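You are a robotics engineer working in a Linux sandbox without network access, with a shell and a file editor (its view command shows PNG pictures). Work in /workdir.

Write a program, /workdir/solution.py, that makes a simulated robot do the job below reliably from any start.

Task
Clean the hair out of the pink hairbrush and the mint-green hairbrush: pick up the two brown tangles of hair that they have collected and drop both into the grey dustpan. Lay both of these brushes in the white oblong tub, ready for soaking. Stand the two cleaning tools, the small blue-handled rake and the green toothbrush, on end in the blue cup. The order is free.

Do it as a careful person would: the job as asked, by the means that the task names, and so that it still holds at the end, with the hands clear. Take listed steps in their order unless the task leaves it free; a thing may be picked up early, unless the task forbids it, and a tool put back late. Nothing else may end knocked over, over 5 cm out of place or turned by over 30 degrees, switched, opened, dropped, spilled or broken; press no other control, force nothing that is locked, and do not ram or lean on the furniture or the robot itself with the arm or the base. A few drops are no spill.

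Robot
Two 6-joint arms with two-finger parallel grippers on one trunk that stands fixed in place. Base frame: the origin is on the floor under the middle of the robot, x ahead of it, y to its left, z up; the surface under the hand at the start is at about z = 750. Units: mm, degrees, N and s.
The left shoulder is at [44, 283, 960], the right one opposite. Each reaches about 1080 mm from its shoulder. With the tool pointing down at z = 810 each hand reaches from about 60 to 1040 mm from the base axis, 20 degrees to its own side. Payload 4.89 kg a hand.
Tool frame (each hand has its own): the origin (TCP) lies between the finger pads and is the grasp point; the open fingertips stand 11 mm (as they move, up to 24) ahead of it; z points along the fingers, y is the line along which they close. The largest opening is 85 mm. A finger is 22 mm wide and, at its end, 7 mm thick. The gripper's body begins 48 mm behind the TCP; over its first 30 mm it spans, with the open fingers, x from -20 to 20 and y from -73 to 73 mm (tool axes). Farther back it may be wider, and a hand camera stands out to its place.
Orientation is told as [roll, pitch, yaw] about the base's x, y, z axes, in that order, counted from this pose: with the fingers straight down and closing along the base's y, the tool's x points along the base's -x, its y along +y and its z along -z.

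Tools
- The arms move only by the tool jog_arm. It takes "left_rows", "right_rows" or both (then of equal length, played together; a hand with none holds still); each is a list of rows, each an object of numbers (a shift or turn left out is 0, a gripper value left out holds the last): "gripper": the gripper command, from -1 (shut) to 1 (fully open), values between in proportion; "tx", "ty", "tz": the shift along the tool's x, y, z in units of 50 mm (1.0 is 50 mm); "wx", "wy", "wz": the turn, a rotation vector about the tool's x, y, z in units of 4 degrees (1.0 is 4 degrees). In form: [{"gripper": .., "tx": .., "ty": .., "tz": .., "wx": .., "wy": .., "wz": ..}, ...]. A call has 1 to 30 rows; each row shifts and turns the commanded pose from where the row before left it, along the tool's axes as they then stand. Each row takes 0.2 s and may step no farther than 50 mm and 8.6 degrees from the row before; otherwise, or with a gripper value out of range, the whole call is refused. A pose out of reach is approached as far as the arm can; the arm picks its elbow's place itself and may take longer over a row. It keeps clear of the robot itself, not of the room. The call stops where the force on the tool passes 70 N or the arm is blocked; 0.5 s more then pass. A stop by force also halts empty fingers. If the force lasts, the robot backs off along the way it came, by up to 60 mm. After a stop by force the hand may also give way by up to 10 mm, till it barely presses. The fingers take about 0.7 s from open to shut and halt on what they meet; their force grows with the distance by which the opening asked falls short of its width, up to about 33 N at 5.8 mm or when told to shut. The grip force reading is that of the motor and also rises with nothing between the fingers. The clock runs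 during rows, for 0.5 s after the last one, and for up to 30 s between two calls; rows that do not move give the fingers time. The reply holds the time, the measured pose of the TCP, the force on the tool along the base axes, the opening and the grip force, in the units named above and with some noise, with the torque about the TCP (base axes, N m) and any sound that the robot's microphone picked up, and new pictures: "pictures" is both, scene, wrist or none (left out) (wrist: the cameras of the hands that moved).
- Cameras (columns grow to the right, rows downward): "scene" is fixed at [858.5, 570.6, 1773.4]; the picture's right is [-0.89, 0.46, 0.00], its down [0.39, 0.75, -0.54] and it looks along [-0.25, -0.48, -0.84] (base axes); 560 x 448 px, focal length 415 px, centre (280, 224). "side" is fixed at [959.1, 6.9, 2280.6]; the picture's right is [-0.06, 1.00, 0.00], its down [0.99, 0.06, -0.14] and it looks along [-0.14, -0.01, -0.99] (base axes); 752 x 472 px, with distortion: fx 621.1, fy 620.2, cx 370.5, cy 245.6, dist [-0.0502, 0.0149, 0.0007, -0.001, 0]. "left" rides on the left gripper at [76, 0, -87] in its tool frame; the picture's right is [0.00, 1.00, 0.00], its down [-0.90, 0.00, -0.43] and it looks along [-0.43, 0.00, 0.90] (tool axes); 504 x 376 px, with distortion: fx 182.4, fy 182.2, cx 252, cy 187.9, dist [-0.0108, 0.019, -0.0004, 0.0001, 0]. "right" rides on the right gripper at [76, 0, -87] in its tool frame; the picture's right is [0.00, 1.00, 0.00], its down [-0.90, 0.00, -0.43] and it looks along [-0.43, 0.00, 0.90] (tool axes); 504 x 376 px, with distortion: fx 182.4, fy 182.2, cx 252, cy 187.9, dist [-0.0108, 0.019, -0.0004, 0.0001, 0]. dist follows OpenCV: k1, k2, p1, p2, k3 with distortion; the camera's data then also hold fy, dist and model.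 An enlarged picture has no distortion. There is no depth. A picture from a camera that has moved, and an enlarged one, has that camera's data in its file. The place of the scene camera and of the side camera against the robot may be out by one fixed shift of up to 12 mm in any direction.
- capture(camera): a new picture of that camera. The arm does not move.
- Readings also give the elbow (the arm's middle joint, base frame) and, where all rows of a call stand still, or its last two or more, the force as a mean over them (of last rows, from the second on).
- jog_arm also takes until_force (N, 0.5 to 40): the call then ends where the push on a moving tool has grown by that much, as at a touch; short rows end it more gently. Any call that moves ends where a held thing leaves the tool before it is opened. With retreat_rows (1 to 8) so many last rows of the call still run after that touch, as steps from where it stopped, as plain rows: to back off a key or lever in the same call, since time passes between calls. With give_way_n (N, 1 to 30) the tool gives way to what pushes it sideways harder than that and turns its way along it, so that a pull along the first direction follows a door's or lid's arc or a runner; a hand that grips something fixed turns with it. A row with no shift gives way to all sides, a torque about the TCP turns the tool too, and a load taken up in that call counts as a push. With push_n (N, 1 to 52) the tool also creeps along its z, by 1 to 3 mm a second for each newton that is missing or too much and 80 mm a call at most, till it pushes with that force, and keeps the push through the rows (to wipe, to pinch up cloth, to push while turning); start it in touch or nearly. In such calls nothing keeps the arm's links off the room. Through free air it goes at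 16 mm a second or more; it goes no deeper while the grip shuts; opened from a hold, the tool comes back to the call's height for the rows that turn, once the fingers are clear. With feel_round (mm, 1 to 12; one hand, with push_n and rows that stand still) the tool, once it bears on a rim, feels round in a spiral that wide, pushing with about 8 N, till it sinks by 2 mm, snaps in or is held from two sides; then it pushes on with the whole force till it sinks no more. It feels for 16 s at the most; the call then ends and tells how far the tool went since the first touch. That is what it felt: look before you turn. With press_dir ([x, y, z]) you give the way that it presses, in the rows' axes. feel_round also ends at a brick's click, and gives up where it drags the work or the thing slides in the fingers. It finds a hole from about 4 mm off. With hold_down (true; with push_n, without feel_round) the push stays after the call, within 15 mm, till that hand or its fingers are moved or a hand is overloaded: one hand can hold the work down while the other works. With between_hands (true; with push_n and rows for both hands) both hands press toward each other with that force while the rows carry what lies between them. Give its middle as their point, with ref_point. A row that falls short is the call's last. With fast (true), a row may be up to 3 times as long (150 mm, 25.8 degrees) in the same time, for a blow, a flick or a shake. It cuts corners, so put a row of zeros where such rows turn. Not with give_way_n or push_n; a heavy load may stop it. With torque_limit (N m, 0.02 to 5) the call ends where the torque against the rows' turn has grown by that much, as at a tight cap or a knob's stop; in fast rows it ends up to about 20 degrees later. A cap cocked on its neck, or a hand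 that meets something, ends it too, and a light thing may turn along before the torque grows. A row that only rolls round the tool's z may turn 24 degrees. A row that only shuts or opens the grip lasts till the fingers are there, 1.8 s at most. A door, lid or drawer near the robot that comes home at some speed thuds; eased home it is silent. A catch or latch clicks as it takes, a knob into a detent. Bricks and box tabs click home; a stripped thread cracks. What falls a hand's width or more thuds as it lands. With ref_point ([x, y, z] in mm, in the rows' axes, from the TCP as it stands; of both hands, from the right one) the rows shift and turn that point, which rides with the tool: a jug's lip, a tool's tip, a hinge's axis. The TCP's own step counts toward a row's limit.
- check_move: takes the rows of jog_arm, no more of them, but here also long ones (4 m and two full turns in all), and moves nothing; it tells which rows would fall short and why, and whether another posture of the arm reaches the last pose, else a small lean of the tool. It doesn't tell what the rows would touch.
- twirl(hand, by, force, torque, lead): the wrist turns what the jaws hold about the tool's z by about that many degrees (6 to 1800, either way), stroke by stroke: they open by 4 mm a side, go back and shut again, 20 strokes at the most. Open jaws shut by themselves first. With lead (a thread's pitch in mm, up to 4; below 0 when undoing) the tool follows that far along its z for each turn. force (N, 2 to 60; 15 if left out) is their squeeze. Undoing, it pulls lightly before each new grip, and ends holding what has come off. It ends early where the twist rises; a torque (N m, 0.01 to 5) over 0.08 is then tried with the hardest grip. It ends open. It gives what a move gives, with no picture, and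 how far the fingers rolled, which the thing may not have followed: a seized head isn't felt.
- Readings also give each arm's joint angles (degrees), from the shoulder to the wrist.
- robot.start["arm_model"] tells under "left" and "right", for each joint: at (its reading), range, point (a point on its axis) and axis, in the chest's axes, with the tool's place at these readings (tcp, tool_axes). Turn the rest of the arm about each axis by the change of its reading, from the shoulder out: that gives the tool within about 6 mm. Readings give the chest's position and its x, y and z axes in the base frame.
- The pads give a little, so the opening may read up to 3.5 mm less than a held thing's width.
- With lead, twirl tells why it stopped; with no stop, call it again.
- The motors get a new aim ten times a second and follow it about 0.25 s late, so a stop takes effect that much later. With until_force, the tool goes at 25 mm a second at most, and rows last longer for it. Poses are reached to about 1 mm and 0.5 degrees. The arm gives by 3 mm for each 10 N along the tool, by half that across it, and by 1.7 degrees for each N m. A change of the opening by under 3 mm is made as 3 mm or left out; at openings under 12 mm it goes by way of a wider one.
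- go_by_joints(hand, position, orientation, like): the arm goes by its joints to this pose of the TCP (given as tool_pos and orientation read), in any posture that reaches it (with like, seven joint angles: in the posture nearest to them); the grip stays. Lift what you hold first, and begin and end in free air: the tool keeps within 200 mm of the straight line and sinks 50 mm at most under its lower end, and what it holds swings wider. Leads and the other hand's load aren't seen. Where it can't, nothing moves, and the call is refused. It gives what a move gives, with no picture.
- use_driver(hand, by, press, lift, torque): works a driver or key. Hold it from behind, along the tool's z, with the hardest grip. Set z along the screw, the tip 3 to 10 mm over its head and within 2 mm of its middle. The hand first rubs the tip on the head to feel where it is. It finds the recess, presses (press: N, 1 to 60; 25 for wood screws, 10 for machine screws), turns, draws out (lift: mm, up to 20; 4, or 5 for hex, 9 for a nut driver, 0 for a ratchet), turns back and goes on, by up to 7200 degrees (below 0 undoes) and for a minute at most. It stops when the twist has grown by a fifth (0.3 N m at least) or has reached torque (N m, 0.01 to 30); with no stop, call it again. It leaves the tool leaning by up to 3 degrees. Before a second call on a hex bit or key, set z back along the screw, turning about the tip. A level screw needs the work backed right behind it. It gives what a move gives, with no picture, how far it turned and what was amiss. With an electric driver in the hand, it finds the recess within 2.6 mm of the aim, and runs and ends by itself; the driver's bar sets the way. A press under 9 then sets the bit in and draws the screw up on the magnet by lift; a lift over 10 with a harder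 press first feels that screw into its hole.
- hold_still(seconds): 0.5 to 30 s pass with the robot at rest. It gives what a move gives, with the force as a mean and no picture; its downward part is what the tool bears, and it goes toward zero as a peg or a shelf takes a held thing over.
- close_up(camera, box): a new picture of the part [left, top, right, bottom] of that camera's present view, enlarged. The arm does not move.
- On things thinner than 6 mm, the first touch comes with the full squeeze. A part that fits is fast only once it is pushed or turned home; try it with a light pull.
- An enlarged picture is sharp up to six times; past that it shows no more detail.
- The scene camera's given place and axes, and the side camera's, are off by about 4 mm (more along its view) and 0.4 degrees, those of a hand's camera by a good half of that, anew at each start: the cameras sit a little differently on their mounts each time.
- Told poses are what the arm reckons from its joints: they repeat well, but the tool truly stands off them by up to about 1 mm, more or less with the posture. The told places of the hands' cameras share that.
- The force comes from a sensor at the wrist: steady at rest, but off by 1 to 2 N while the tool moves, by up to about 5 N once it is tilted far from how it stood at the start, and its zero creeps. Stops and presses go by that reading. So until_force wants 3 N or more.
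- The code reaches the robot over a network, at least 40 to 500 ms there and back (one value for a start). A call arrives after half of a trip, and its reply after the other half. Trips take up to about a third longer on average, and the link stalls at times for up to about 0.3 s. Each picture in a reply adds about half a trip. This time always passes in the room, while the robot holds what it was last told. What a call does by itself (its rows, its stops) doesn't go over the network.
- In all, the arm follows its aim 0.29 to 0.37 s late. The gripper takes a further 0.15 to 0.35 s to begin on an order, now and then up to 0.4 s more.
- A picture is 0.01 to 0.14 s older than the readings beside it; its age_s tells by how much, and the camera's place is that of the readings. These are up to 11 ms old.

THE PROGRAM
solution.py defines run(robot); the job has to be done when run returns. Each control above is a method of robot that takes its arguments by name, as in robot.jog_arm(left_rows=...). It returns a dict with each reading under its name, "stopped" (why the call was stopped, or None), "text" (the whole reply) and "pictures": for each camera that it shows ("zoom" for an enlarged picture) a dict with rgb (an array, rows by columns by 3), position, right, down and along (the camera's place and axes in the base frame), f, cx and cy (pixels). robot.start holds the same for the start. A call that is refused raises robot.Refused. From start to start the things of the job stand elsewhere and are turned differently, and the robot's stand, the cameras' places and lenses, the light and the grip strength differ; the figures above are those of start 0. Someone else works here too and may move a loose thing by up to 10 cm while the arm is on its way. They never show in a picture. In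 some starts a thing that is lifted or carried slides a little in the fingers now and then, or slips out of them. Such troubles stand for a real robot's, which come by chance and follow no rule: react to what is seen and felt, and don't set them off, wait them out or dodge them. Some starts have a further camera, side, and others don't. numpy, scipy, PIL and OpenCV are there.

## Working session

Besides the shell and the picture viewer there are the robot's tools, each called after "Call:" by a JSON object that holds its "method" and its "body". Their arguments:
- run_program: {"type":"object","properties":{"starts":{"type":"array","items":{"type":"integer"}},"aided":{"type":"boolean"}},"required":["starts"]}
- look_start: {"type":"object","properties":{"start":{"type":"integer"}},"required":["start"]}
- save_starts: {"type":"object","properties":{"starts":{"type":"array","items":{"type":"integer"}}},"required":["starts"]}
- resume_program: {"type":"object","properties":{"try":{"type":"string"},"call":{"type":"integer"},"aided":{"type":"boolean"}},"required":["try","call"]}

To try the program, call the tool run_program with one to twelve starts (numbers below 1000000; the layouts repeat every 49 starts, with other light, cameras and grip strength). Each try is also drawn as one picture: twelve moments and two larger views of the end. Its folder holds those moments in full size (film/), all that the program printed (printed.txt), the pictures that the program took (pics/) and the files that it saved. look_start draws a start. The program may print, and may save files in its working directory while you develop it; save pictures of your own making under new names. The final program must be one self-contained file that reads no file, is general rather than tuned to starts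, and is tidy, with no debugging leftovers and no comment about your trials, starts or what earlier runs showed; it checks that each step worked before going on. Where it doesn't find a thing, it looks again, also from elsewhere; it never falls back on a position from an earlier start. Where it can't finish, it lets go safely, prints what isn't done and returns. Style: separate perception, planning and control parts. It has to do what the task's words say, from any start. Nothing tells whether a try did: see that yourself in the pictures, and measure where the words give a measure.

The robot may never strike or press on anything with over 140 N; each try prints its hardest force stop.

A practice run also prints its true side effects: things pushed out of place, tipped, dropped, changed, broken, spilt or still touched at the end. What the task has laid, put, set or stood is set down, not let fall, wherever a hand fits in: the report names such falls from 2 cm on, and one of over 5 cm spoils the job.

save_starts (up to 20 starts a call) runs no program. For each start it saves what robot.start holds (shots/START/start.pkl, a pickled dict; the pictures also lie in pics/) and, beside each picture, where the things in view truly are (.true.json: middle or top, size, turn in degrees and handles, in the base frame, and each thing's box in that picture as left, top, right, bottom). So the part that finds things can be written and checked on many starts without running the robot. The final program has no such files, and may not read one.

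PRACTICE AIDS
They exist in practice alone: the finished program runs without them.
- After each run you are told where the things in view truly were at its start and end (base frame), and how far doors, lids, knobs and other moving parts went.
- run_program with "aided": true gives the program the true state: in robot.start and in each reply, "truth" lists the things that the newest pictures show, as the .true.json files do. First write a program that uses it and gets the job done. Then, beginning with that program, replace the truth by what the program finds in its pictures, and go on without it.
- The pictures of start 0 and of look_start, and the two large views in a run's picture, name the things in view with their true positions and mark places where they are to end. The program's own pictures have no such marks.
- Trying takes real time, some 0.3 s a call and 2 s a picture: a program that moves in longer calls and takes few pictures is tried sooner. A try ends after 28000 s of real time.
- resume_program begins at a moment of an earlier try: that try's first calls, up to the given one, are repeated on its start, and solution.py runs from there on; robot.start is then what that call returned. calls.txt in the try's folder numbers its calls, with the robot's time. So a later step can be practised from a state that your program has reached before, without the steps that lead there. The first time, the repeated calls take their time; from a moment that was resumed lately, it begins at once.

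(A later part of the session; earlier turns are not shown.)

```bash
cd /workdir; cat src/d_control.py
```

```text
# =============================================================================
# Control
# =============================================================================

class Setback(Exception):
    """A step didn't work; the scene has to be looked at again."""


class NoWay(Setback):
    """A step can't be begun as things stand."""


class Hands:
    """The robot's calls, in terms of poses."""

    def __init__(self, robot):
        self.robot = robot
        self.reading = robot.start
        self.camera_errors = {hand: camera_error(robot.start["pictures"][hand], self.tool(hand)) for hand in HANDS}

    def tool(self, hand):
        pose = shift(self.reading[hand + "_tool_pos"])
        pose[:3, :3] = Rotation.from_euler("xyz", self.reading[hand + "_orientation"], degrees=True).as_matrix()
        return pose @ DOWN

    def opening(self, hand):
        return self.reading[hand + "_gripper_width"]

    def weight(self, hand):
        return -self.reading[hand + "_wrist_force"][2]

    def _jog(self, hand, rows, **options):
        for first in range(0, len(rows), 30):
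            self.reading = self.robot.jog_arm(**{hand + "_rows": rows[first:first + 30]}, **options)
            if self.reading["stopped"]:
                break
        return self.reading["stopped"]

    def follow(self, hand, poses, step=46.0, opening=None, **options):
        """Move through the poses in even rows of at most `step` mm; return why it stopped, if it did."""
        poses = np.concatenate([self.tool(hand)[None], poses])
        effort = np.maximum(gap(poses[1:], poses[:-1]) / step, twist(poses[1:], poses[:-1]) / 8.0)
        effort = np.r_[0, np.cumsum(effort + 1e-6)]
        marks = np.linspace(0, effort[-1], int(np.ceil(effort[-1])) + 1)
        points = np.column_stack([np.interp(marks, effort, column) for column in poses[:, :3, 3].T])
        turns = Slerp(effort, Rotation.from_matrix(poses[:, :3, :3]))(marks)
        shifts = turns[:-1].inv().apply(np.diff(points, axis=0)) / 50
        spins = (turns[:-1].inv() * turns[1:]).as_rotvec(degrees=True) / 4
        rows = [dict(zip(("tx", "ty", "tz", "wx", "wy", "wz"), row)) for row in np.hstack([shifts, spins]).tolist()]
        if opening is not None:
            rows[0]["gripper"] = self._command(opening)
        return self._jog(hand, rows, **options)

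    def press_along(self, hand, pull):
        """Press lightly straight down while moving by `pull`, and keep on pressing."""
        tool = self.tool(hand)
        press = {"push_n": 6, "press_dir": (-tool[2, :3]).tolist(), "hold_down": True}
        self._jog(hand, [{"tz": 0}] * 3, **press)
        if np.any(pull):
            self.follow(hand, [moved(self.tool(hand), pull)], step=8, **press)

    def set_opening(self, hand, opening):
        self._jog(hand, [{"gripper": self._command(opening)}])
        return self.opening(hand)

    @staticmethod
    def _command(opening):
        return float(np.clip(opening / 42.5 - 1, -1, 1))

    def look(self, hand, box=None):
        """The view of a hand's camera: all of it, or a part enlarged."""
        if box is None:
            picture = self.robot.capture(camera=hand)["pictures"][hand]
        else:
            picture = self.robot.close_up(camera=hand, box=[int(side) for side in box])["pictures"]["zoom"]
        tool = self.tool(hand)
        position = picture["position"] - tool[:3, :3] @ self.camera_errors[hand]
        return View({**picture, "position": position}, tool, self.opening(hand))

    def look_past_fingers(self, hand):
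        rows, columns = self.robot.start["pictures"][hand]["rgb"].shape[:2]
        return self.look(hand, (0.22 * columns, 0, 0.78 * columns, 0.56 * rows))

    def look_closely(self, hand, view, point, radius):
        """An enlargement of the part of the hand's present view round a point."""
        size = np.array(view.rays.shape[1::-1])
        half = np.clip(radius * view.focal[0] / ((point - view.position) @ view.axes[2]) / size[1], 0.085, 0.4) * size
        middle = np.clip(view.project(point), half, size - half)
        return self.look(hand, (*(middle - half), *(middle + half)))


class Job:
    """The steps of the job, each with its checks."""

    ROUNDS = 16
    TRIES = 7

    def __init__(self, robot):
        self.hands = Hands(robot)
        self.scene = Scene()
        self.planner = Planner(robot.start, self.scene)
        self.troubles = (Setback, robot.Refused)
        self.failures = Counter()
        self.put_off = Counter()
        self.in_doubt = set()
        self.last_seen = {}
        self.load = None
        self.way_in = None
        self.holding = None

    def run(self):
        """Work through what a survey shows to be undone, until one shows nothing; return what is left."""
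        self.attempt("survey", self.survey)
        for _ in range(self.ROUNDS):
            if self.next_step() is None:
                break
            for _ in (TANGLE,) + RODS:
                name = self.next_step()
                step = self.clear_hair if name == TANGLE else functools.partial(self.put_away, name)
                if name is None or not self.attempt(name, step):
                    break
                self.put_off.clear()
            self.attempt("survey", self.survey)
        for hand in HANDS:
            self.attempt("parking", functools.partial(self.park, hand))
        return self.undone()

    def next_step(self):
        """The first thing undone that can be worked on; a brush waits till it is clean."""
        steps = [name for name in self.undone() if self.failures[name] < self.TRIES and not self.scene.hair_on(name)]
        return min(steps, key=lambda name: self.put_off[name], default=None)

    def undone(self):
        scene = self.scene
        hair = [TANGLE] if scene.loose_tangles() or len(scene.tangles) < TANGLES else []
        return hair + [name for name in RODS if not scene.is_home(name) or name in self.in_doubt]

    def attempt(self, name, step):
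        """Try a step; tell whether it worked."""
        try:
            step()
        except self.troubles as trouble:
            print(f"{name}: {trouble}")
            self.failures[name] += 1
            self.put_off[name] += isinstance(trouble, NoWay) and name in self.in_doubt
            self.in_doubt.add(name)
            self.let_go_safely()
            return False
        self.in_doubt.discard(name)
        return True

    def failure_at(self, hand, pose, reason):
        """A setback that lies with the pose that was chosen, so that another is preferred next time."""
        self.planner.failed_poses[hand].append(pose)
        return Setback(reason)

    def let_go_safely(self):
        """After a setback: back out, and put what is still held back where it was, or else straight down."""
        for remedy in (self.withdraw, self.put_back, self.lower_and_open, self.stop_holding):
            try:
                remedy()
            except self.troubles as trouble:
                print(f"letting go: {trouble}")
        self.load = self.way_in = self.holding = None

    def put_back(self):
        if self.load:
            way = self.load.way
            self.travel(way.hand, way.look)
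            self.hover(way)
            self.feel(way.hand, way.touch)
            self.let_go(way)
            self.withdraw()

    def lower_and_open(self):
        if self.load:
            tool = self.hands.tool(self.load.way.hand)
            self.way_in = way = self.load.way._replace(look=tool, above=tool)
            self.feel(way.hand, moved(tool, (TABLE - tool[2, 3]) * UP))
            self.let_go(way)
            self.withdraw()

    # ---- moving

    def move(self, hand, poses, **options):
        """Move through the poses; a stop that wasn't asked for, or the loss of the load, is a setback."""
        stopped = self.hands.follow(hand, poses, **options)
        self.check_grip(stopped)
        if stopped and "until_force" not in options:
            raise Setback(stopped)

    def check_grip(self, stopped=None):
        if self.load:
            name, hand = self.load.name, self.load.way.hand
            self.last_seen[name] = self.hands.tool(hand)[:3, 3]
            if "left the tool" in (stopped or "") if name == TANGLE else self.hands.opening(hand) < 2.5:
                self.load = None
                raise Setback("it is not in the fingers")

    def travel(self, hand, pose, opening=None):
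        """Go through free air, with whatever the hand holds."""
        load = carry(self.load.pose, skin(self.load.name)) if self.holds_rod(hand) else None
        width = max(self.hands.opening(hand), opening or 0)
        tool = self.hands.tool(hand)
        path = self.planner.path(hand, tool, pose, width, load, self.hands.tool(other_hand(hand)))
        if path is None:
            if tool[2, 3] < TABLE + 350:
                self.feel(hand, moved(tool, 50 * UP))
            raise self.failure_at(hand, pose, "no free path")
        self.move(hand, path, opening=opening)

    def park(self, hand):
        if gap(self.hands.tool(hand), PARKED[hand]) > 20:
            self.travel(hand, PARKED[hand], OPEN)

    def hover(self, way):
        self.way_in = way
        self.move(way.hand, [way.look, way.above], step=20, opening=None if self.load else way.opening)

    def feel(self, hand, pose, slack=np.inf):
        """Move slowly to a pose, stopping at a touch; it is a setback to stay short by more than the slack."""
        self.move(hand, [pose], step=4.8, until_force=4.0)
        if gap(self.hands.tool(hand), pose) > slack:
            raise self.failure_at(hand, pose, "the hand was stopped short")

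    def press_on(self, name, plan):
        """Press the shut fingertips on a rod and go to the way's end; return the way, or None if there is none."""
        way = self.home_in(functools.partial(plan, name), lambda _, view: self.refind(name, view),
                           lambda view: self.scene.is_unmoved(view, name))
        if way:
            self.feel(way.hand, moved(way.touch, -UP), 12)
            pull = way.end[:3, 3] - way.touch[:3, 3]
            self.way_in = way._replace(above=moved(way.above, pull), look=moved(way.look, pull))
            self.hands.press_along(way.hand, pull)
        return way

    def let_go(self, way):
        self.load = None
        self.hands.set_opening(way.hand, way.opening)

    def withdraw(self):
        """Go back out along the way by which a hand has come down."""
        way = self.way_in
        if way:
            below = self.hands.tool(way.hand)[2, 3] < way.above[2, 3]
            self.move(way.hand, [way.above, way.look] if below else [way.look], step=15)
            self.way_in = None

    def home_in(self, plan, update, mark):
        """Look and plan until the plan holds still, and come to hover; return the way, or None if there is none.

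        `plan(last way)` makes a way, `update(hand, view)` renews the beliefs that it rests on, and
        `mark(view)` tells whether they still hold when the hand has come close.
        """
        way, before = plan(None), None
        for _ in range(6):
            if way is None:
                return None
            hand = way.hand
            update(hand, self.look_from(way))
            tool, way = self.hands.tool(hand), plan(way)
            if way and gap(way.look, tool) < 25 and twist(way.look, tool) < 25:
                self.hover(way)
                load = self.load
                if mark(self.look(hand)) and load is self.load or before and gap(before.touch, way.touch) < 4:
                    return way
                before = way
                self.withdraw()
        raise self.failure_at(hand, self.hands.tool(hand), "the plan keeps changing")

    # ---- looking

    def look(self, hand):
        """The view of a hand's camera, less the rod that the hand holds; a slide of that rod is noted."""
        view = self.hands.look(hand)
        if not self.holds_rod(hand):
            return view
        tool = self.hands.tool(hand)
        pose = slid_pose(view, self.load.name, tool, self.load.pose)
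        if pose is not None:
            self.load = self.load._replace(pose=pose)
        return view.without(self.load.name, tool @ self.load.pose)

    def look_from(self, way):
        if not self.holding:
            self.park(other_hand(way.hand))
        self.travel(way.hand, way.look, None if self.load else OPEN)
        return self.look(way.hand)

    def look_round(self, point, distance, radius):
        """Enlarged views of a place from several sides."""
        return [self.hands.look_closely(way.hand, self.look_from(way), point, radius)
                for way in self.planner.viewpoints(point, distance)]

    def survey(self):
        """Find everything from high up, then look from close by for what is missing or in doubt."""
        views = []
        aside = (0, 60, -60)[sum(self.failures.values()) % 3]
        for hand in sorted(HANDS, key=lambda each: self.hands.tool(each)[2, 3]):
            for pose in sorted(SURVEY_POSES[hand], key=lambda each: gap(each, self.hands.tool(hand))):
                self.travel(hand, moved(pose, (0, aside, 0)), OPEN)
                views.append(self.hands.look_past_fingers(hand))
        scene = self.scene
        self.last_seen.update({name: pose[:3, 3] for name, pose in scene.poses.items()})
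        scene.survey(views)
        for name in VESSELS + RODS:
            if name in self.in_doubt or name not in scene.poses and name not in scene.standing:
                self.search(name, views)
        if TANGLE in self.in_doubt or len(scene.tangles) < TANGLES:
            self.search_tangles()

    def search(self, name, overview):
        """Look for a thing where the overview best suggests it, where it last was, and in the cup."""
        hint = self.scene.poses.pop(name, None)
        if hint is None:
            hint = best_of(locate([view], name) for view in overview).pose
        for place in spread_out([hint[:3, 3], self.last_seen.get(name)]):
            views = self.look_round(place, 260, 230)
            if views and self.scene.find_anyhow(views, name, place):
                return
        if name in TOOLS and CUP in self.scene.poses:
            self.look_into_cup()

    def search_tangles(self):
        scene = self.scene
        seen = spread_out([tangle.point for tangle in scene.loose_tangles()])
        likely = [spot(scene.poses[name], 50, 0, 0) for name in BRUSHES + (DUSTPAN, TUB) if name in scene.poses]
        for index, place in enumerate(spread_out(seen + [self.last_seen.get(TANGLE)] + likely)):
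            if index < len(seen) or len(scene.tangles) < TANGLES:
                scene.find_tangles(self.look_round(place, 200, 170), near=place)

    def look_into_cup(self):
        views = self.look_round(spot(self.scene.poses[CUP], 0, 0, CUP_HEIGHT), 210, 130)
        if not views:
            raise Setback("no way to look into the cup")
        self.refind(CUP, *views)
        self.scene.find_standing(views)

    def refind(self, name, *views):
        if not self.scene.find(views, name, near=self.scene.poses[name]):
            raise Setback(f"the {name} is no longer where it was")

    def need(self, *names):
        for name in names:
            if name not in self.scene.poses:
                raise NoWay(f"the {name} was not found")

    # ---- hair

    def clear_hair(self):
        self.need(DUSTPAN)
        for _ in range(10):
            loose = self.scene.loose_tangles()
            if loose and not any(self.work_on(tangle) for tangle in loose):
                raise NoWay("there is no way to pinch it")
        if TANGLE in self.undone():
            raise NoWay("not both are seen in the dustpan")

    def work_on(self, tangle):
        """Bring a tangle to the dustpan, or its brush within reach of both hands; tell whether there was a way."""
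        brush = tangle.support
        if brush in BRUSHES:
            self.holding, self.way_in = self.press_on(brush, self.planner.hold), None
            tangle = self.scene.hair_on(brush) or tangle
            awkward = np.linalg.norm(tangle.point[:2]) > 820 or not self.planner.pinch(tangle)
            if not self.holding and awkward and self.draw_nearer(brush):
                return True
        taken = self.pinch(tangle)
        self.stop_holding()
        if taken:
            self.drop_in_dustpan()
        return taken

    def stop_holding(self):
        way, self.holding = self.holding, None
        if way:
            self.move(way.hand, [way.above, way.look], step=15)

    def pinch(self, tangle):
        """Take a tangle in the fingers; tell whether there was a way to it."""
        holding = self.holding
        hands, beside = ([other_hand(holding.hand)], [holding.look, holding.touch]) if holding else (HANDS, [])

        def plan(last):
            return self.planner.pinch(tangle, self.failures[TANGLE], [last.hand] if last else hands, last, beside)

        def update(_, view):
            nonlocal tangle
            if tangle.support in BRUSHES and not holding:
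                self.refind(tangle.support, view)
                tangle = self.scene.hair_on(tangle.support) or tangle
            expected, tangle = tangle, self.scene.follow_tangle(view, tangle)
            if tangle is None or expected.support in BRUSHES and np.linalg.norm(tangle.point - expected.point) > 15:
                raise Setback("it is no longer where it was")

        way = self.home_in(plan, update, lambda view: hair_at(view, tangle.point, 8))
        if way is None:
            return False
        self.feel(way.hand, way.touch, 8)
        if self.hands.set_opening(way.hand, 0) > 6:
            self.let_go(way)
            raise Setback("the fingers met more than hair")
        self.load = Load(TANGLE, None, way)
        self.scene.tangles = [each for each in self.scene.tangles if each is not tangle]
        self.withdraw()
        view = self.look(way.hand)
        in_fingers = self.hands.opening(way.hand) > 0.15 or hair_at(view, spot(way.look, 0, 0, fingertip(0)), 12)
        if hair_at(view, tangle.point, 45) and not in_fingers:
            self.hover(way)
            self.let_go(way)
            raise Setback("it stayed behind")
        if tangle.support in BRUSHES and not holding and not self.still_lies(tangle.support, way, view):
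            raise Setback("the brush came up with the hair")
        return True

    def still_lies(self, brush, way, view):
        """Whether a brush has stayed on the table: it is where it was, or it doesn't follow a step aside."""
        if self.scene.is_unmoved(view, brush):
            return True
        aside = self.planner.sidestep(way)
        if aside is None or not self.scene.find([view], brush, self.scene.poses[brush]):
            return False
        self.move(way.hand, [aside.look], step=15)
        return self.scene.is_unmoved(self.look(way.hand), brush)

    def drop_in_dustpan(self):
        hand = self.load.way.hand
        way = self.home_in(functools.partial(self.planner.drop, hand), lambda _, view: self.refind(DUSTPAN, view),
                           lambda view: self.scene.is_unmoved(view, DUSTPAN))
        if way is None:
            raise Setback("no way to the dustpan")
        self.feel(hand, way.touch)
        self.let_go(way)
        self.withdraw()
        before = len(self.scene.tangles)
        self.scene.find_tangles([self.look(hand)], near=way.touch[:3, 3], radius=60)
        if len(self.scene.tangles) <= before:
            raise Setback("it is not seen in the dustpan")

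    # ---- brushes and tools

    def holds_rod(self, hand):
        return self.load is not None and self.load.way.hand == hand and self.load.name != TANGLE

    def put_away(self, name):
        self.need(TUB if name in BRUSHES else CUP)
        for _ in range(7):
            goal = self.planner.goal(name)
            # A brush that came into the tub by a mishap is laid there anew, if the hand can get at it.
            if self.scene.is_home(name) and not (name in self.in_doubt and name in BRUSHES
                                                 and self.planner.grasp(name, goal)):
                return
            self.need(name)
            if not self.planner.grasp(name, goal):
                if not self.planner.is_attainable(name, goal):
                    raise NoWay(f"there is no way to put it in the {goal.vessel}")
                goal = self.planner.relay(name, goal)
            if goal is None:
                if not self.draw_nearer(name):
                    raise NoWay("there is no way to take it")
            elif self.pick_up(name, goal):
                self.put_down(goal)
                self.in_doubt.discard(name)
        raise Setback("it doesn't get to its place")

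    def draw_nearer(self, name):
        """Slide a rod toward the robot under the shut fingertips; tell whether there was a way to."""
        way = self.press_on(name, self.planner.drag)
        if way is None:
            return False
        before = self.scene.poses[name]
        self.scene.place(name, moved(before, way.end[:3, 3] - way.touch[:3, 3]))
        self.withdraw()
        self.hands.set_opening(way.hand, OPEN)
        view = self.look(way.hand)
        self.refind(name, view)
        if gap(self.scene.poses[name], before) < 15:
            raise self.failure_at(way.hand, way.touch, f"the {name} didn't come along")
        if self.scene.hair_on(name):
            self.scene.follow_tangle(view, self.scene.hair_on(name))
        return True

    def pick_up(self, name, goal):
        """Take a rod so that it can be brought to the goal; tell whether there was a way to it."""
        def update(hand, view):
            self.refind(name, view)
            if name == RAKE:
                self.refind(name, self.hands.look_closely(hand, view, spot(self.scene.poses[name], -21, 0, 6), 95))

        way = self.home_in(functools.partial(self.planner.grasp, name, goal), update,
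                           lambda view: self.scene.is_unmoved(view, name))
        if way is None:
            return False
        bare = self.hands.weight(way.hand)
        self.feel(way.hand, way.touch, 6)
        self.hands.set_opening(way.hand, 0)
        self.load = Load(name, inverse(self.hands.tool(way.hand)) @ self.scene.poses.pop(name), way)
        self.withdraw()
        if self.hands.weight(way.hand) > bare + 3:
            raise self.failure_at(way.hand, way.touch, "something else came up with it")
        return True

    def put_down(self, goal):
        name, vessel = self.load.name, goal.vessel

        def update(_, view):
            nonlocal goal
            if vessel:
                self.refind(vessel, view)
                goal = self.planner.goal(name)

        way = self.home_in(lambda last: self.planner.lenient_release(self.load, goal, last), update,
                           lambda view: not vessel or self.scene.is_unmoved(view, vessel))
        if way is None:
            raise Setback("no way to put it down")
        self.feel(way.hand, way.touch, 14)
        if vessel == CUP:
            self.leave_in_cup(name, way)
            return
        laid = self.hands.tool(way.hand) @ self.load.pose
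        self.let_go(way)
        self.scene.poses[name] = flat(*laid[:2, 3], yaw_of(laid))
        self.withdraw()
        self.hands.set_opening(way.hand, OPEN)
        self.refind(name, self.look(way.hand))

    def leave_in_cup(self, name, way):
        """Let a tool go in the cup, back out from beside it, and see that it stands there."""
        if not self.scene.is_seen(self.look(way.hand), CUP, self.scene.poses[CUP], 0.5):
            raise Setback("the cup has moved")
        self.let_go(way._replace(opening=OPEN))
        self.scene.standing[name] = None
        back = self.hands.tool(way.hand) @ CUP_RETREAT
        self.way_in = way._replace(above=back, look=back)
        self.withdraw()
        self.look_into_cup()
        if name not in self.scene.standing:
            raise Setback("it is not seen in the cup")


def run(robot):
    undone = Job(robot).run()
    print("Not done: " + ", ".join(undone) if undone else "The job is done.")
```

```bash
cd /workdir; sed -n 1,290p src/b_perception.py
```

```text
# =============================================================================
# Perception
# =============================================================================

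class View:
    """One picture, as per-pixel evidence of colours and edges, with its camera's geometry."""

    def __init__(self, picture, tool=None, opening=None):
        self.position = np.array(picture["position"], float)
        self.axes = np.array([picture["right"], picture["down"], picture["along"]], float)
        self.focal = np.array([picture["f"], picture.get("fy", picture["f"])], float)
        self.centre = np.array([picture["cx"], picture["cy"]], float) - 0.5
        self.distortion = np.array(picture.get("dist", np.zeros(5)), float)
        rgb = np.asarray(picture["rgb"], np.float32)
        self.rays = self._rays(*rgb.shape[:2])
        seen = self._clear_of_fingers(rgb.shape[:2], tool, opening)
        evidence = {**self._colours(rgb, seen > 0), **self._edges(rgb), "seen": seen}
        self.maps = {name: (value * seen).astype(np.float32) for name, value in evidence.items()}

    def _rays(self, rows, columns):
        pixels = np.dstack(np.meshgrid(np.arange(columns), np.arange(rows)))
        bent = (pixels - self.centre) / self.focal
        radii = np.linspace(1e-6, 2.0, 400)
        scales = self._swell(radii ** 2)
        straight = bent / np.interp(np.linalg.norm(bent, axis=2), radii * scales, scales)[..., None]
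        return (straight @ self.axes[:2] + self.axes[2]).astype(np.float32)

    def _swell(self, square):
        k1, k2, _, _, k3 = self.distortion
        return 1 + square * (k1 + square * (k2 + square * k3))

    def _clear_of_fingers(self, shape, tool, opening):
        seen = np.ones(shape, np.float32)
        if tool is not None:
            spheres = gripper_spheres(opening)
            shell = unit(lattice(*[(-1, 0, 1)] * 3))
            for centre, radius in zip(carry(tool, spheres[:, :3]), spheres[:, 3]):
                cv2.fillConvexPoly(seen, self._silhouette(centre + shell * (radius + 2.5)), 0)
        return seen

    @staticmethod
    def _colours(rgb, seen):
        """Soft colour classes from red and blue against green, with the colour cast taken out."""
        smooth = cv2.GaussianBlur(rgb, (0, 0), 1.0)
        lit = smooth[seen & (smooth[..., 1] >= np.percentile(smooth[..., 1][seen], 35))] + 1
        level = np.log(smooth / np.median(lit / lit[:, 1:2], axis=0) + 4)
        red, blue = level[..., 0] - level[..., 1], level[..., 2] - level[..., 1]
        brightness = smooth[..., 1] / np.median(lit[:, 1])
        pale = ramp(brightness, 0.25, 0.45)
        return {
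            "pink": ramp(red, 0.05, 0.12) * ramp(blue, 0.08, 0.03) * ramp(blue, -0.20, -0.12) * pale,
            "mint": ramp(red, -0.025, -0.06) * ramp(red, -0.22, -0.15) * ramp(np.abs(blue), 0.11, 0.06) * pale,
            "green": ramp(np.maximum(red, blue), -0.08, -0.28),
            "steel": ramp(red, -0.10, -0.32) * ramp(blue, 0.02, 0.08) * ramp(red + blue, 0.0, -0.06),
            "navy": ramp(blue, 0.12, 0.35) * ramp(red, 0.08, 0.02) * ramp(red + blue, -0.06, 0.02),
            "brown": (ramp(red - blue, 0.14, 0.30) * ramp(blue + 0.55 * red, 0.0, -0.05)
                      * ramp(blue + 2.5 * red, -0.05, 0.03)),
            "white": ramp(np.maximum(np.abs(red), np.abs(blue)), 0.18, 0.12) * ramp(brightness, 0.2, 0.3),
            "light": ramp(level[..., 1] - cv2.blur(level[..., 1], (81, 81)), -0.3, 0.1),
        }

    def _edges(self, rgb):
        """Edge strength times the cosine and sine of twice the edge normal's heading."""
        grey = np.log(cv2.GaussianBlur(rgb.mean(axis=2), (0, 0), 0.7) + 25)
        down, right = np.gradient(grey)
        strength = right ** 2 + down ** 2
        strength /= strength + 0.022 ** 2
        plane = np.cross(self.rays, right[..., None] * self.axes[1] - down[..., None] * self.axes[0])
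        heading = 2 * np.arctan2(plane[..., 1], plane[..., 0])
        maps = {"cos": strength * np.cos(heading), "sin": strength * np.sin(heading), "rough": strength}
        return {name: cv2.GaussianBlur(value, (0, 0), 1.0) for name, value in maps.items()}

    def without(self, name, pose):
        """This view less the part that the cup or a rod at this pose hides."""
        if name == CUP:
            parts = [np.vstack([ring(28, 0), ring(39, CUP_HEIGHT)])]
        else:
            parts = [lattice((x0 - 3, x1 + 3), (y0 - 2, y1 + 2), (0, top)) for x0, x1, y0, y1, top in BOXES[name]]
        clear = np.ones(self.rays.shape[:2], np.float32)
        for corners in parts:
            cv2.fillConvexPoly(clear, self._silhouette(carry(pose, corners)), 0)
        view = copy.copy(self)
        view.maps = {evidence: value * clear for evidence, value in self.maps.items()}
        return view

    def _silhouette(self, points):
        return cv2.convexHull(self.project(points).clip(-5000, 5000).astype(np.int32))

    def project(self, points):
        local = (points - self.position) @ self.axes.T
        straight = (local[..., :2] / np.maximum(local[..., 2:], 1.0)).clip(-3, 3)
        bent = straight * self._swell(np.sum(straight ** 2, axis=-1, keepdims=True))
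        return (bent * self.focal + self.centre).astype(np.float32)

    def sample(self, name, pixels):
        return cv2.remap(self.maps[name], pixels, None, cv2.INTER_LINEAR)

    def miss(self, rays, point):
        """By how much rays from the camera pass a point."""
        return np.linalg.norm(np.cross(unit(rays), point - self.position), axis=-1)

    def on_level(self, rays, z):
        """Where rays from the camera meet the level plane at this height."""
        return self.position + rays * (z - self.position[2]) / np.minimum(rays[..., 2:], -1e-3)


Cue = namedtuple("Cue", "evidence points weight tangents", defaults=[None])
Fit = namedtuple("Fit", "pose score")


def trace(corners, spacing):
    """Evenly spaced points along a line of (x, y, z) corners, with its direction at each."""
    corners = np.array(corners, float)
    length = np.r_[0, np.cumsum(np.linalg.norm(np.diff(corners, axis=0), axis=1))]
    stations = np.linspace(0, length[-1], max(2, int(length[-1] / spacing)) + 1)
    ends = np.column_stack([np.interp(stations, length, column) for column in corners.T])
    return (ends[1:] + ends[:-1]) / 2, unit(np.diff(ends, axis=0))


def outline(profile, z):
    """The closed outline of a part that is given as (x, half width) pairs."""
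    side = [(x, half, z) for x, half in profile]
    return side + [(x, -half, z) for x, half in reversed(profile)] + side[:1]


def ring(radius, z):
    angles = np.linspace(2 * np.pi, 0, 25)
    return np.column_stack([radius * np.cos(angles), radius * np.sin(angles), np.full(25, z)])


def edge(corners, weight, spacing=8):
    points, tangents = trace(corners, spacing)
    return [Cue("edge", points, weight, tangents)]


def edge_pair(corners, weight, spacing=8):
    return edge(corners, weight, spacing) + edge(np.multiply(corners, (1, -1, 1)), weight, spacing)


def patch(colour, corners, weight, spacing=6):
    """The colour is to be found just inside the outline, and not outside it."""
    points, tangents = trace(corners, spacing)
    outward = np.resize([1.5, 4.0], len(points))[:, None] * np.cross(UP, tangents)
    return [Cue(colour, points - outward, weight), Cue(colour, points + outward, -weight)]


def boundary(evidence, x, z, side, across=(-1, 1)):
    """Along a rod's top, the evidence is found on this side (1 or -1) of x, and not on the other."""
    depths = np.array([0.5, 1.5, 3, 5, 7])
    return [Cue(evidence, lattice(x + sign * side * depths, across, [z]), 0.3 * sign) for sign in (1, -1)]


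def brush_cues(colour):
    handle = outline([(-112, 5), (-108, 12), (-100, 16), (-85, 17.5), (-68, 17), (-50, 15), (-30, 12)], 7)
    neck = [(-30, 12, 7), (-10, 10.5, 7), (1, 10.5, 7), (8, 12, 7), (21, 17, 7)]
    head = range(48, 105, 8)
    return (patch(colour, handle, 0.4, 7) + edge(handle, 0.25, 10) + edge_pair(neck, 0.05)
            + [Cue(colour, lattice((-36, -33, 3, 6, 14), (-4, 4), [12]), 0.25),
               Cue(colour, lattice((-29, -26, -15, -4, -1), (-4, 4), [12]), -0.25),
               Cue(colour, lattice(head, (-10, 0, 10), [13]), 0.15),
               Cue(colour, np.vstack([lattice(head, (-29, 29), [13]), lattice([118], range(-9, 10, 3), [9])]), -0.15),
               Cue("rough", lattice(range(35, 110, 18), (-14, 14), [18]), 0.1)])


def toothbrush_cues():
    handle = outline([(0, 5.5), (20, 7), (45, 7.5), (71, 7)], 6)
    neck = [(0, 5.5, 4), (-52, 3.3, 3), (-64, 6.5, 3), (-92, 6.5, 3)]
    butt = [(70, 7, 5), (90, 6, 4), (95, 0, 4), (90, -6, 4), (70, -7, 5)]
    return patch("green", handle, 0.7, 3) + edge_pair(neck, 0.15) + edge(butt, 0.1)


def rake_cues():
    tines = [edge([(22, 7 * side, 8), (52, 15 * side, 9)], 0.04) for side in (-1, -0.5, 0, 0.5, 1)]
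    return sum(tines, patch("steel", outline([(-61, 9), (19, 9)], 7), 1.0, 3))


def tub_cues():
    rim = [(-133, 54), (-131, 63), (-122, 72), (-113, 74), (113, 74), (122, 72), (131, 63), (133, 54)]
    return edge(outline(rim, TUB_HEIGHT), 1.4, 10)


def dustpan_cues():
    wall = [(-38, 120, 52), (40, 120, 42), (165, 120, 6)]
    grip = [(-160, 11, 54), (-45, 10, 48)]
    return (edge([(128, -118, 3), (128, 118, 3)], 0.3, 14) + edge([(172, -118, 0), (172, 118, 0)], 0.2, 14)
            + edge([(-40, -118, 52), (-40, 118, 52)], 0.25, 14)
            + edge_pair(wall, 0.12, 14) + edge_pair(grip, 0.12, 14)
            + [Cue("edge", lattice([-32], range(-100, 101, 20), [50]), 0.2, np.tile([0.0, 1.0, 0.0], (11, 1))),
               Cue("light", lattice([115], range(-90, 91, 30), [3]), 0.2),
               Cue("light", lattice([150], range(-90, 91, 30), [3]), -0.2)])


def cup_cues():
    bands = ((35.5, CUP_HEIGHT, 0.35), (32, CUP_HEIGHT, 0.2), (31, 50, 0.15), (26.5, 2, 0.3))
    return edge(ring(36, CUP_HEIGHT), 0.2) + [Cue("navy", ring(radius, z)[1:], weight) for radius, z, weight in bands]


MODELS = {PINK: brush_cues("pink"), MINT: brush_cues("mint"), TOOTHBRUSH: toothbrush_cues(), RAKE: rake_cues(),
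          TUB: tub_cues(), DUSTPAN: dustpan_cues(), CUP: cup_cues()}
END_CUES = {PINK: boundary("pink", -111.5, 10, 1) + boundary("pink", -27.5, 11, -1) + boundary("pink", 3, 11, 1),
            MINT: boundary("mint", -111.5, 10, 1) + boundary("mint", -27.5, 11, -1) + boundary("mint", 3, 11, 1),
            TOOTHBRUSH: boundary("green", -0.5, 8, 1) + boundary("green", 69.5, 8, -1),
            RAKE: (boundary("steel", -59.5, 12, 1) + edge([(-61, -6, 9), (-61, 6, 9)], 0.25, 2)
                   + boundary("steel", 16.5, 12, -1) + 2 * boundary("rough", 54.5, 9, -1, range(-14, 15, 4)))}
HEADINGS = {TUB: np.arange(0, 180, 3), DUSTPAN: np.arange(0, 360, 3), CUP: [0]}
WORK_AREA = (np.array([150.0, -600.0]), np.array([1250.0, 620.0]))


def match(views, cues, poses, least_seen=0.7):
    """How well the cues fit the pictures at each of the poses; about 1 for a clear fit."""
    found, seen = np.zeros(len(poses)), np.zeros(len(poses))
    for cue in cues:
        points = carry(poses, cue.points)
        value = looks = 0
        for view in views:
            pixels = view.project(points)
            looks = looks + view.sample("seen", pixels)
            if cue.evidence == "edge":
                normals = np.cross(points - view.position, cue.tangents @ np.swapaxes(poses[:, :3, :3], 1, 2))
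                heading = 2 * np.arctan2(normals[..., 1], normals[..., 0])
                value = value + np.cos(heading) * view.sample("cos", pixels)
                value = value + np.sin(heading) * view.sample("sin", pixels)
            else:
                value = value + view.sample(cue.evidence, pixels)
        found += cue.weight * np.mean(value / np.maximum(looks, 1), axis=1)
        seen += abs(cue.weight) * np.mean(np.minimum(looks, 1), axis=1)
    return found / np.maximum(seen / sum(abs(cue.weight) for cue in cues), least_seen)


def mosaic(views, name, low, high, z, step):
    """One kind of evidence on a level grid, averaged over the views; indexed by x, then y."""
    xs, ys = np.meshgrid(np.arange(low[0], high[0], step), np.arange(low[1], high[1], step), indexing="ij")
    points = np.dstack([xs, ys, np.full(xs.shape, z)])
    value = looks = 0
    for view in views:
        pixels = view.project(points)
        value, looks = value + view.sample(name, pixels), looks + view.sample("seen", pixels)
    return value / np.maximum(looks, 1)


def sweep(views, name, low, high, rests, count=4, step=4.0, border=55):
    """The most promising poses of a thing, resting in one of the given ways, in a rectangle of the table."""
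    layers = {}

    def layer(evidence, z):
        key = evidence, 8 * round(z / 8)
        if key not in layers:
            grid = mosaic(views, evidence, low - border * step, high + border * step, TABLE + key[1], step)
            layers[key] = cv2.GaussianBlur(grid, (0, 0), 0.7)
        return layers[key]

    size = np.array(layer("seen", 0).shape) - 2 * border
    peaks = []
    for yaw, rest in itertools.product(HEADINGS.get(name, range(0, 360, 5)), rests):
        total = np.zeros(size, np.float32)
        for cue in MODELS[name]:
            points = carry(turn("z", yaw) @ rest, cue.points)
            weights = {cue.evidence: np.ones(len(points))}
            if cue.evidence == "edge":
                heading = 2 * (np.arctan2(cue.tangents[:, 1], cue.tangents[:, 0]) + np.radians(yaw + 90))
                weights = {"cos": np.cos(heading), "sin": np.sin(heading)}
            cells = np.round(points[:, :2] / step).astype(int) + border
            for evidence, shares in weights.items():
                for (i, j), z, share in zip(cells, points[:, 2], shares * cue.weight / len(points)):
                    cv2.scaleAdd(layer(evidence, z)[i:i + size[0], j:j + size[1]], share, total, total)
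        cell = np.unravel_index(np.argmax(total), total.shape)
        peaks.append((total[cell], flat(*(low + step * np.array(cell)), yaw) @ rest))
    chosen = []
    for _, pose in sorted(peaks, key=lambda peak: -peak[0]):
        if all(gap(pose, other) > 25 or twist(pose, other) > 25 for other in chosen):
            chosen.append(pose)
    return chosen[:count]


def climb(score, steps, rounds=10):
    """The small change, with its score, that a pattern search from zero finds best."""
    pattern = lattice(*[(0, -1, 1, -2, 2) if len(steps) <= 3 else (0, -2, 2)] * len(steps)) * steps
    best = np.zeros(len(steps))
    for _ in range(rounds):
        scores = score(best + pattern)
        best = best + pattern[np.argmax(scores)]
        pattern = pattern * 0.8
    return best, scores.max()


def nudged(pose, x, y, yaw, rise=0.0, pitch=0.0):
    """A pose shifted along the base's axes, turned about the vertical and tipped lengthwise."""
    origin = pose[:3, 3]
    return flat(origin[0] + x, origin[1] + y, yaw, origin[2] + rise) @ shift(-origin) @ pose @ turn("y", pitch)
```

```bash
cd /workdir; sed -n 290,570p src/b_perception.py
```

```text
    return flat(origin[0] + x, origin[1] + y, yaw, origin[2] + rise) @ shift(-origin) @ pose @ turn("y", pitch)


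def settle(views, name, pose, least_seen, steps=(1.5, 1.5, 1.2)):
    """The pose near this one that fits best, and its score."""
    change, score = climb(lambda changes: match(views, MODELS[name], nudged(pose, *changes.T), least_seen), steps)
    return Fit(nudged(pose, *change), score)


def best_of(fits):
    return max(fits, key=lambda fit: fit.score)


def locate(views, name, near=None, radius=140.0):
    """The best fit of a thing that rests level, anywhere or near the pose that it is thought to have."""
    if near is None:
        return best_of(settle(views, name, pose, 0.7) for pose in sweep(views, name, *WORK_AREA, [np.eye(4)]))
    poses = sweep(views, name, near[:2, 3] - radius, near[:2, 3] + radius, [np.eye(4)], count=7)
    unmoved = settle(views, name, near, 0.45)
    other = best_of(settle(views, name, pose, 0.6 if name in TOOLS else 0.45) for pose in poses)
    return other if other.score > unmoved.score + 0.08 else unmoved


def locate_propped(views, name, point, radius=200.0):
    """The best fit, in views from several sides, of a rod that may lean on or lie across another thing."""
    pitches = np.arange(-64, 65, 8)
    rests = list(moved(turn("y", pitches), ROD[name].half_length * np.abs(np.sin(np.radians(pitches)))[:, None] * UP))
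    rests += [shift(0, 0, height) @ turn("y", pitch) for height in (20, 38, 56, 74, 98) for pitch in (-8, 0, 8)]
    poses = sweep(views, name, point[:2] - radius, point[:2] + radius, rests, count=6)
    fit = best_of(settle(views, name, pose, 0.7, (2, 2, 1.5, 3, 2)) for pose in poses)
    return settle(views, name, fit.pose, 0.7, (1, 1, 1, 2, 1.5))


def locate_counter(views):
    """The best fit of the counter's frame: first of its long edges, then of its right ends."""
    across = range(-300, 501, 40)
    cues = [Cue("light", lattice([15, 25], across, [0]), 0.5), Cue("light", lattice([-25, -35], across, [0]), -0.5)]
    for x, weight in ((0, 0.4), (COUNTER_BACK, 0.3), (COUNTER_FRONT, 0.2)):
        cues += edge([(x, -300, 0), (x, 500, 0)], weight, 25)
    poses = flat(*lattice(range(350, 950, 2), [0], range(-10, 11)).T)
    scores = match(views, cues, poses)
    ends = (edge([(COUNTER_FRONT, 0, 0), (0, 0, 0)], 1, 15)
            + edge([(20, COUNTER_RIGHT, 0), (COUNTER_BACK - 30, COUNTER_RIGHT, 0)], 1, 15)
            + [Cue("light", lattice(range(40, 300, 30), [COUNTER_RIGHT + 12 * side], [0]), side) for side in (1, -1)])
    poses = poses[np.argmax(scores)] @ flat(0, np.arange(-600, -100, 2), z=0)
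    return Fit(poses[np.argmax(match(views, ends, poses))], scores.max())


def camera_error(picture, tool):
    """By how much, in tool axes, a hand's camera misplaces things, judged by its own open finger pads."""
    cues = (edge_pair([(11, 43, 5.5), (11, 43, -27), (11, 49, -27), (11, 49, 5.5)], 0.25, 3)
            + edge_pair([(11, 49, 7.5), (11, 43, 7.5)], 0.08, 2)
            + edge_pair([(11, 43, 8.5), (-11, 43, 8.5), (-11, 43, -27)], 0.17, 3))
    view = View(picture)

    def score(errors):
        return match([view], cues, tool @ flat(*errors.T[:2], z=errors[:, 2]))

    coarse = lattice(*[np.arange(-7.5, 8, 1.5)] * 3)
    start = coarse[np.argmax(score(coarse))]
    change, best = climb(lambda changes: score(start + changes), (0.4, 0.4, 0.4))
    return start + change if best > 0.5 else np.zeros(3)


def slid_pose(view, name, tool, held):
    """The pose in the tool frame of a rod that has plainly slid or swung from where it was held, else None."""
    pivot = shift(0, 0, fingertip(20) - ROD[name].height)

    def slid(along, swing, aside, skew):
        return pivot @ turn("y", swing) @ turn("z", skew) @ inverse(pivot) @ held @ flat(along, aside, z=0)

    def score(along, swing, aside, skew):
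        doubt = 0.02 * abs(along) + 0.005 * abs(swing) + 0.01 * (abs(aside) + abs(skew))
        poses = tool @ slid(along, swing, aside, skew)
        return match([view], MODELS[name] + END_CUES[name], poses, least_seen=1.0) - doubt

    sideways, _ = climb(lambda changes: score(0, 0, *changes.T), (0.4, 0.4))
    _, unmoved = climb(lambda changes: score(*changes.T, *sideways), (0.12, 0.16))
    coarse = lattice(range(-40, 41), range(-60, 61, 2))
    start = coarse[np.argmax(score(*coarse.T, *sideways))]
    change, best = climb(lambda changes: score(*(start + changes).T, *sideways), (0.4, 0.7))
    return slid(*(start + change), *sideways) if best > max(unmoved + 0.06, 0.9) else None


def hair_rays(view):
    """The mean ray of each brown patch in a picture that has a tangle's size."""
    brown = view.maps["brown"]
    depth = (view.position[2] - TABLE - 20) / np.maximum(-view.rays[..., 2], 1e-3)
    area = brown * depth ** 2 / np.prod(view.focal) / np.linalg.norm(view.rays, axis=2)
    spread = 3.0 * view.focal[0] / (view.position[2] - TABLE)
    density = cv2.GaussianBlur(brown, (0, 0), spread)
    count, labels = cv2.connectedComponents((density > 0.25).astype(np.uint8))
    patches = (labels == label for label in range(1, count))
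    return [np.average(view.rays[inside], axis=0, weights=area[inside])
            for inside in patches if 90 < area[inside].sum() < 2600 and density[inside].max() > 0.7]


def hair_at(view, point, radius):
    """Whether hair is seen that near to a point."""
    return view.maps["brown"][view.miss(view.rays, point) < radius].sum() > 4


def standing_pose(views, name, cup):
    """The pose of a tool that leans in the cup, by where it shows in the cup's mouth; None where it doesn't."""
    rim, rod = spot(cup, 0, 0, CUP_HEIGHT), ROD[name]
    poses = (cup @ turn("z", np.arange(0, 360, 10)) @ shift(-17, 0, CUP_FLOOR) @ turn("y", 116)
             @ shift(-rod.half_length, 0, -rod.height))
    colours, least_area, stretch = {RAKE: (["steel"], 100, range(-60, 19, 4)),
                                    TOOTHBRUSH: (["green", "white"], 40, range(-94, 70, 4))}[name]
    handle = carry(poses, lattice(stretch, [0], [rod.height]))

    def in_mouth(view, rays):
        return np.linalg.norm(view.on_level(rays, rim[2]) - rim, axis=-1) < (36 if name == RAKE else 29)

    agreement = []
    for view in views:
        colour = sum(view.maps[each] for each in colours) * in_mouth(view, view.rays)
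        colour[colour < 0.5] = 0
        if colour.sum() * ((rim - view.position) @ view.axes[2]) ** 2 / np.prod(view.focal) > least_area:
            rays = handle - view.position
            expected = unit(np.sum(rays * in_mouth(view, rays)[..., None], axis=1))
            agreement.append(expected @ unit(np.tensordot(colour, view.rays, 2)))
    return poses[np.argmax(sum(agreement))] if agreement else None


Tangle = namedtuple("Tangle", "point support")
Perch = namedtuple("Perch", "height back front half_width")
PERCHES = {MINT: Perch(44, 5, 120, 32), PINK: Perch(30, 15, 120, 26),
           TUB: Perch(10, -125, 125, 65), DUSTPAN: Perch(10, -40, 172, 120)}


class Scene:
    """Where everything is believed to be."""

    LEAST_SCORE = {PINK: 0.45, MINT: 0.45, RAKE: 0.45, TOOTHBRUSH: 0.5, TUB: 0.6, DUSTPAN: 0.62, CUP: 0.7}

    def __init__(self):
        self.counter = None
        self.poses = {}
        self.standing = {}
        self.tangles = []

    def survey(self, views):
        """Find everything anew in pictures that cover the counter."""
        counter, score = locate_counter(views)
        if score > 0.4 or self.counter is None:
            self.counter = counter
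        self.poses, self.tangles = {}, []
        for name in VESSELS + RODS:
            self.find(views, name)
        self.find_tangles(views)

    def find(self, views, name, near=None):
        """Update one thing from pictures; tell whether it was seen."""
        pose, score = locate(self._past_cup(views, name), name, near)
        as_expected = near is not None and gap(pose, near) < 12
        return self._accept(name, Fit(pose, score + 0.12 * as_expected))

    def find_anyhow(self, views, name, point):
        """Update one thing, however it lies, from views of a place from several sides."""
        fit = locate(self._past_cup(views, name), name, flat(*point[:2]), radius=200)
        if name in RODS:
            propped = locate_propped(views, name, point)
            raised = carry(propped.pose, rod_ends(name))[:, 2].max() > TABLE + 10
            if raised and propped.score > fit.score + 0.05:
                fit = propped
        return self._accept(name, fit)

    def _past_cup(self, views, name):
        """The views in which to look for a thing: a rod may lie partly behind the cup."""
        return [view.without(CUP, self.poses[CUP]) for view in views] if name in RODS and CUP in self.poses else views

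    def _accept(self, name, fit):
        if fit.score < self.LEAST_SCORE[name] or name in TOOLS and self._ends_in_cup(name, fit.pose):
            return False
        self.place(name, fit.pose)
        return True

    def place(self, name, pose):
        """Believe a thing to have this pose; the tangles on it go along."""
        motion = pose @ inverse(self.poses.get(name, pose))
        self.tangles = [Tangle(spot(motion, point) if support == name else point, support)
                        for point, support in self.tangles]
        self.poses[name] = pose
        self.standing.pop(name, None)

    def _ends_in_cup(self, name, pose):
        ends = carry(inverse(self.poses[CUP]) @ pose, rod_ends(name)) if CUP in self.poses else []
        return any(np.hypot(x, y) < 27 and z < CUP_HEIGHT - 20 for x, y, z in ends)

    def find_standing(self, views):
        """Update which tools stand in the cup, from views into it."""
        poses = {name: standing_pose(views, name, self.poses[CUP]) for name in TOOLS if name not in self.poses}
        self.standing = {name: pose for name, pose in poses.items() if pose is not None}

    def is_seen(self, view, name, pose, strictness):
        """Whether a thing fits this pose in a view that may show only a part of it."""
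        return match([view], MODELS[name], pose[None], least_seen=0.3)[0] > strictness * self.LEAST_SCORE[name]

    def is_unmoved(self, view, name):
        [view] = self._past_cup([view], name)
        pose, _ = locate([view], name, self.poses[name])
        return gap(pose, self.poses[name]) < (8 if name in RODS else 12) and self.is_seen(view, name, pose, 0.8)

    def find_tangles(self, views, near=None, radius=160.0):
        """Update the tangles, all of them or those round a point; return the ones seen."""
        def in_range(tangle):
            return near is None or np.linalg.norm(tangle.point[:2] - near[:2]) < radius

        found = [tangle for tangle in self._tangles_in(views) if in_range(tangle)]
        others = [tangle for tangle in self.tangles if not in_range(tangle)]
        self.tangles = sorted(others + found, key=lambda each: (each.support is None, abs(each.point[1])))[:TANGLES]
        return found

    def follow_tangle(self, view, tangle):
        """Replace a loose tangle by the one that is seen nearest to it, and return that; or None."""
        def distance(other):
            return np.linalg.norm(other.point - tangle.point)

        seen = [each for each in self._tangles_in([view]) if not self.within(DUSTPAN, [each.point])]
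        nearest = min((each for each in seen if distance(each) < 160), key=distance, default=None)
        if nearest:
            self.tangles = [nearest if each is tangle else each for each in self.tangles]
        return nearest

    def _tangles_in(self, views):
        sightings = [(view, unit(ray)) for view in views for ray in hair_rays(view)]
        found = []
        for view, ray in sorted(sightings, key=lambda sighting: sighting[1][2]):
            tangle = self._tangle_on(view, ray, [sighting for sighting in sightings if sighting[0] is not view])
            if self.on_counter(tangle.point, -20) and all(view.miss(ray, other.point) > 35 for other in found):
                found.append(tangle)
        return found

    def _tangle_on(self, view, ray, other_sightings):
        """The tangle seen along a ray: where other sightings or beliefs put it, else on the highest thing met."""
        def doubt(tangle):
            misses = [other.miss(other_ray, tangle.point) for other, other_ray in other_sightings]
            return min([12] + (misses or [np.linalg.norm(known.point - tangle.point) for known in self.tangles]))

        def is_over(name, point):
            x, y, _ = spot(inverse(self.poses[name]), point)
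            return PERCHES[name].back < x < PERCHES[name].front and abs(y) < PERCHES[name].half_width

        known = [name for name in PERCHES if name in self.poses]
        candidates = [Tangle(view.on_level(ray, self.poses[name][2, 3] + PERCHES[name].height), name) for name in known]
        candidates = [tangle for tangle in candidates if is_over(tangle.support, tangle.point)]
        on_table = view.on_level(ray, TABLE + 6)
        if not candidates or not any(is_over(name, on_table) for name in known):
            candidates.append(Tangle(on_table, None))
        return min(candidates, key=doubt)

    def on_counter(self, points, margin):
        x, y, _ = np.moveaxis((points - self.counter[:3, 3]) @ self.counter[:3, :3], -1, 0)
        from_right = np.maximum(y, np.minimum(x, y - COUNTER_RIGHT))
        return np.min([x - COUNTER_FRONT, COUNTER_BACK - x, from_right, COUNTER_LEFT - y], axis=0) > margin

    def within(self, vessel, points):
        """Whether all the points lie over the floor of the tub or of the dustpan."""
        if vessel not in self.poses:
            return False
        middle, half = {TUB: ((0, 0), (132, 73)), DUSTPAN: ((42, 0), (84, 122))}[vessel]
        return bool(np.all(np.abs(carry(inverse(self.poses[vessel]), points)[:, :2] - middle) < half))

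    def loose_tangles(self):
        return [tangle for tangle in self.tangles if not self.within(DUSTPAN, [tangle.point])]

    def hair_on(self, name):
        return next((tangle for tangle in self.tangles if tangle.support == name), None)

    def is_home(self, name):
        if name in TOOLS:
            return name in self.standing
        return name in self.poses and self.within(TUB, carry(self.poses[name], [(-108, 0, 0), (108, 0, 0)]))
```

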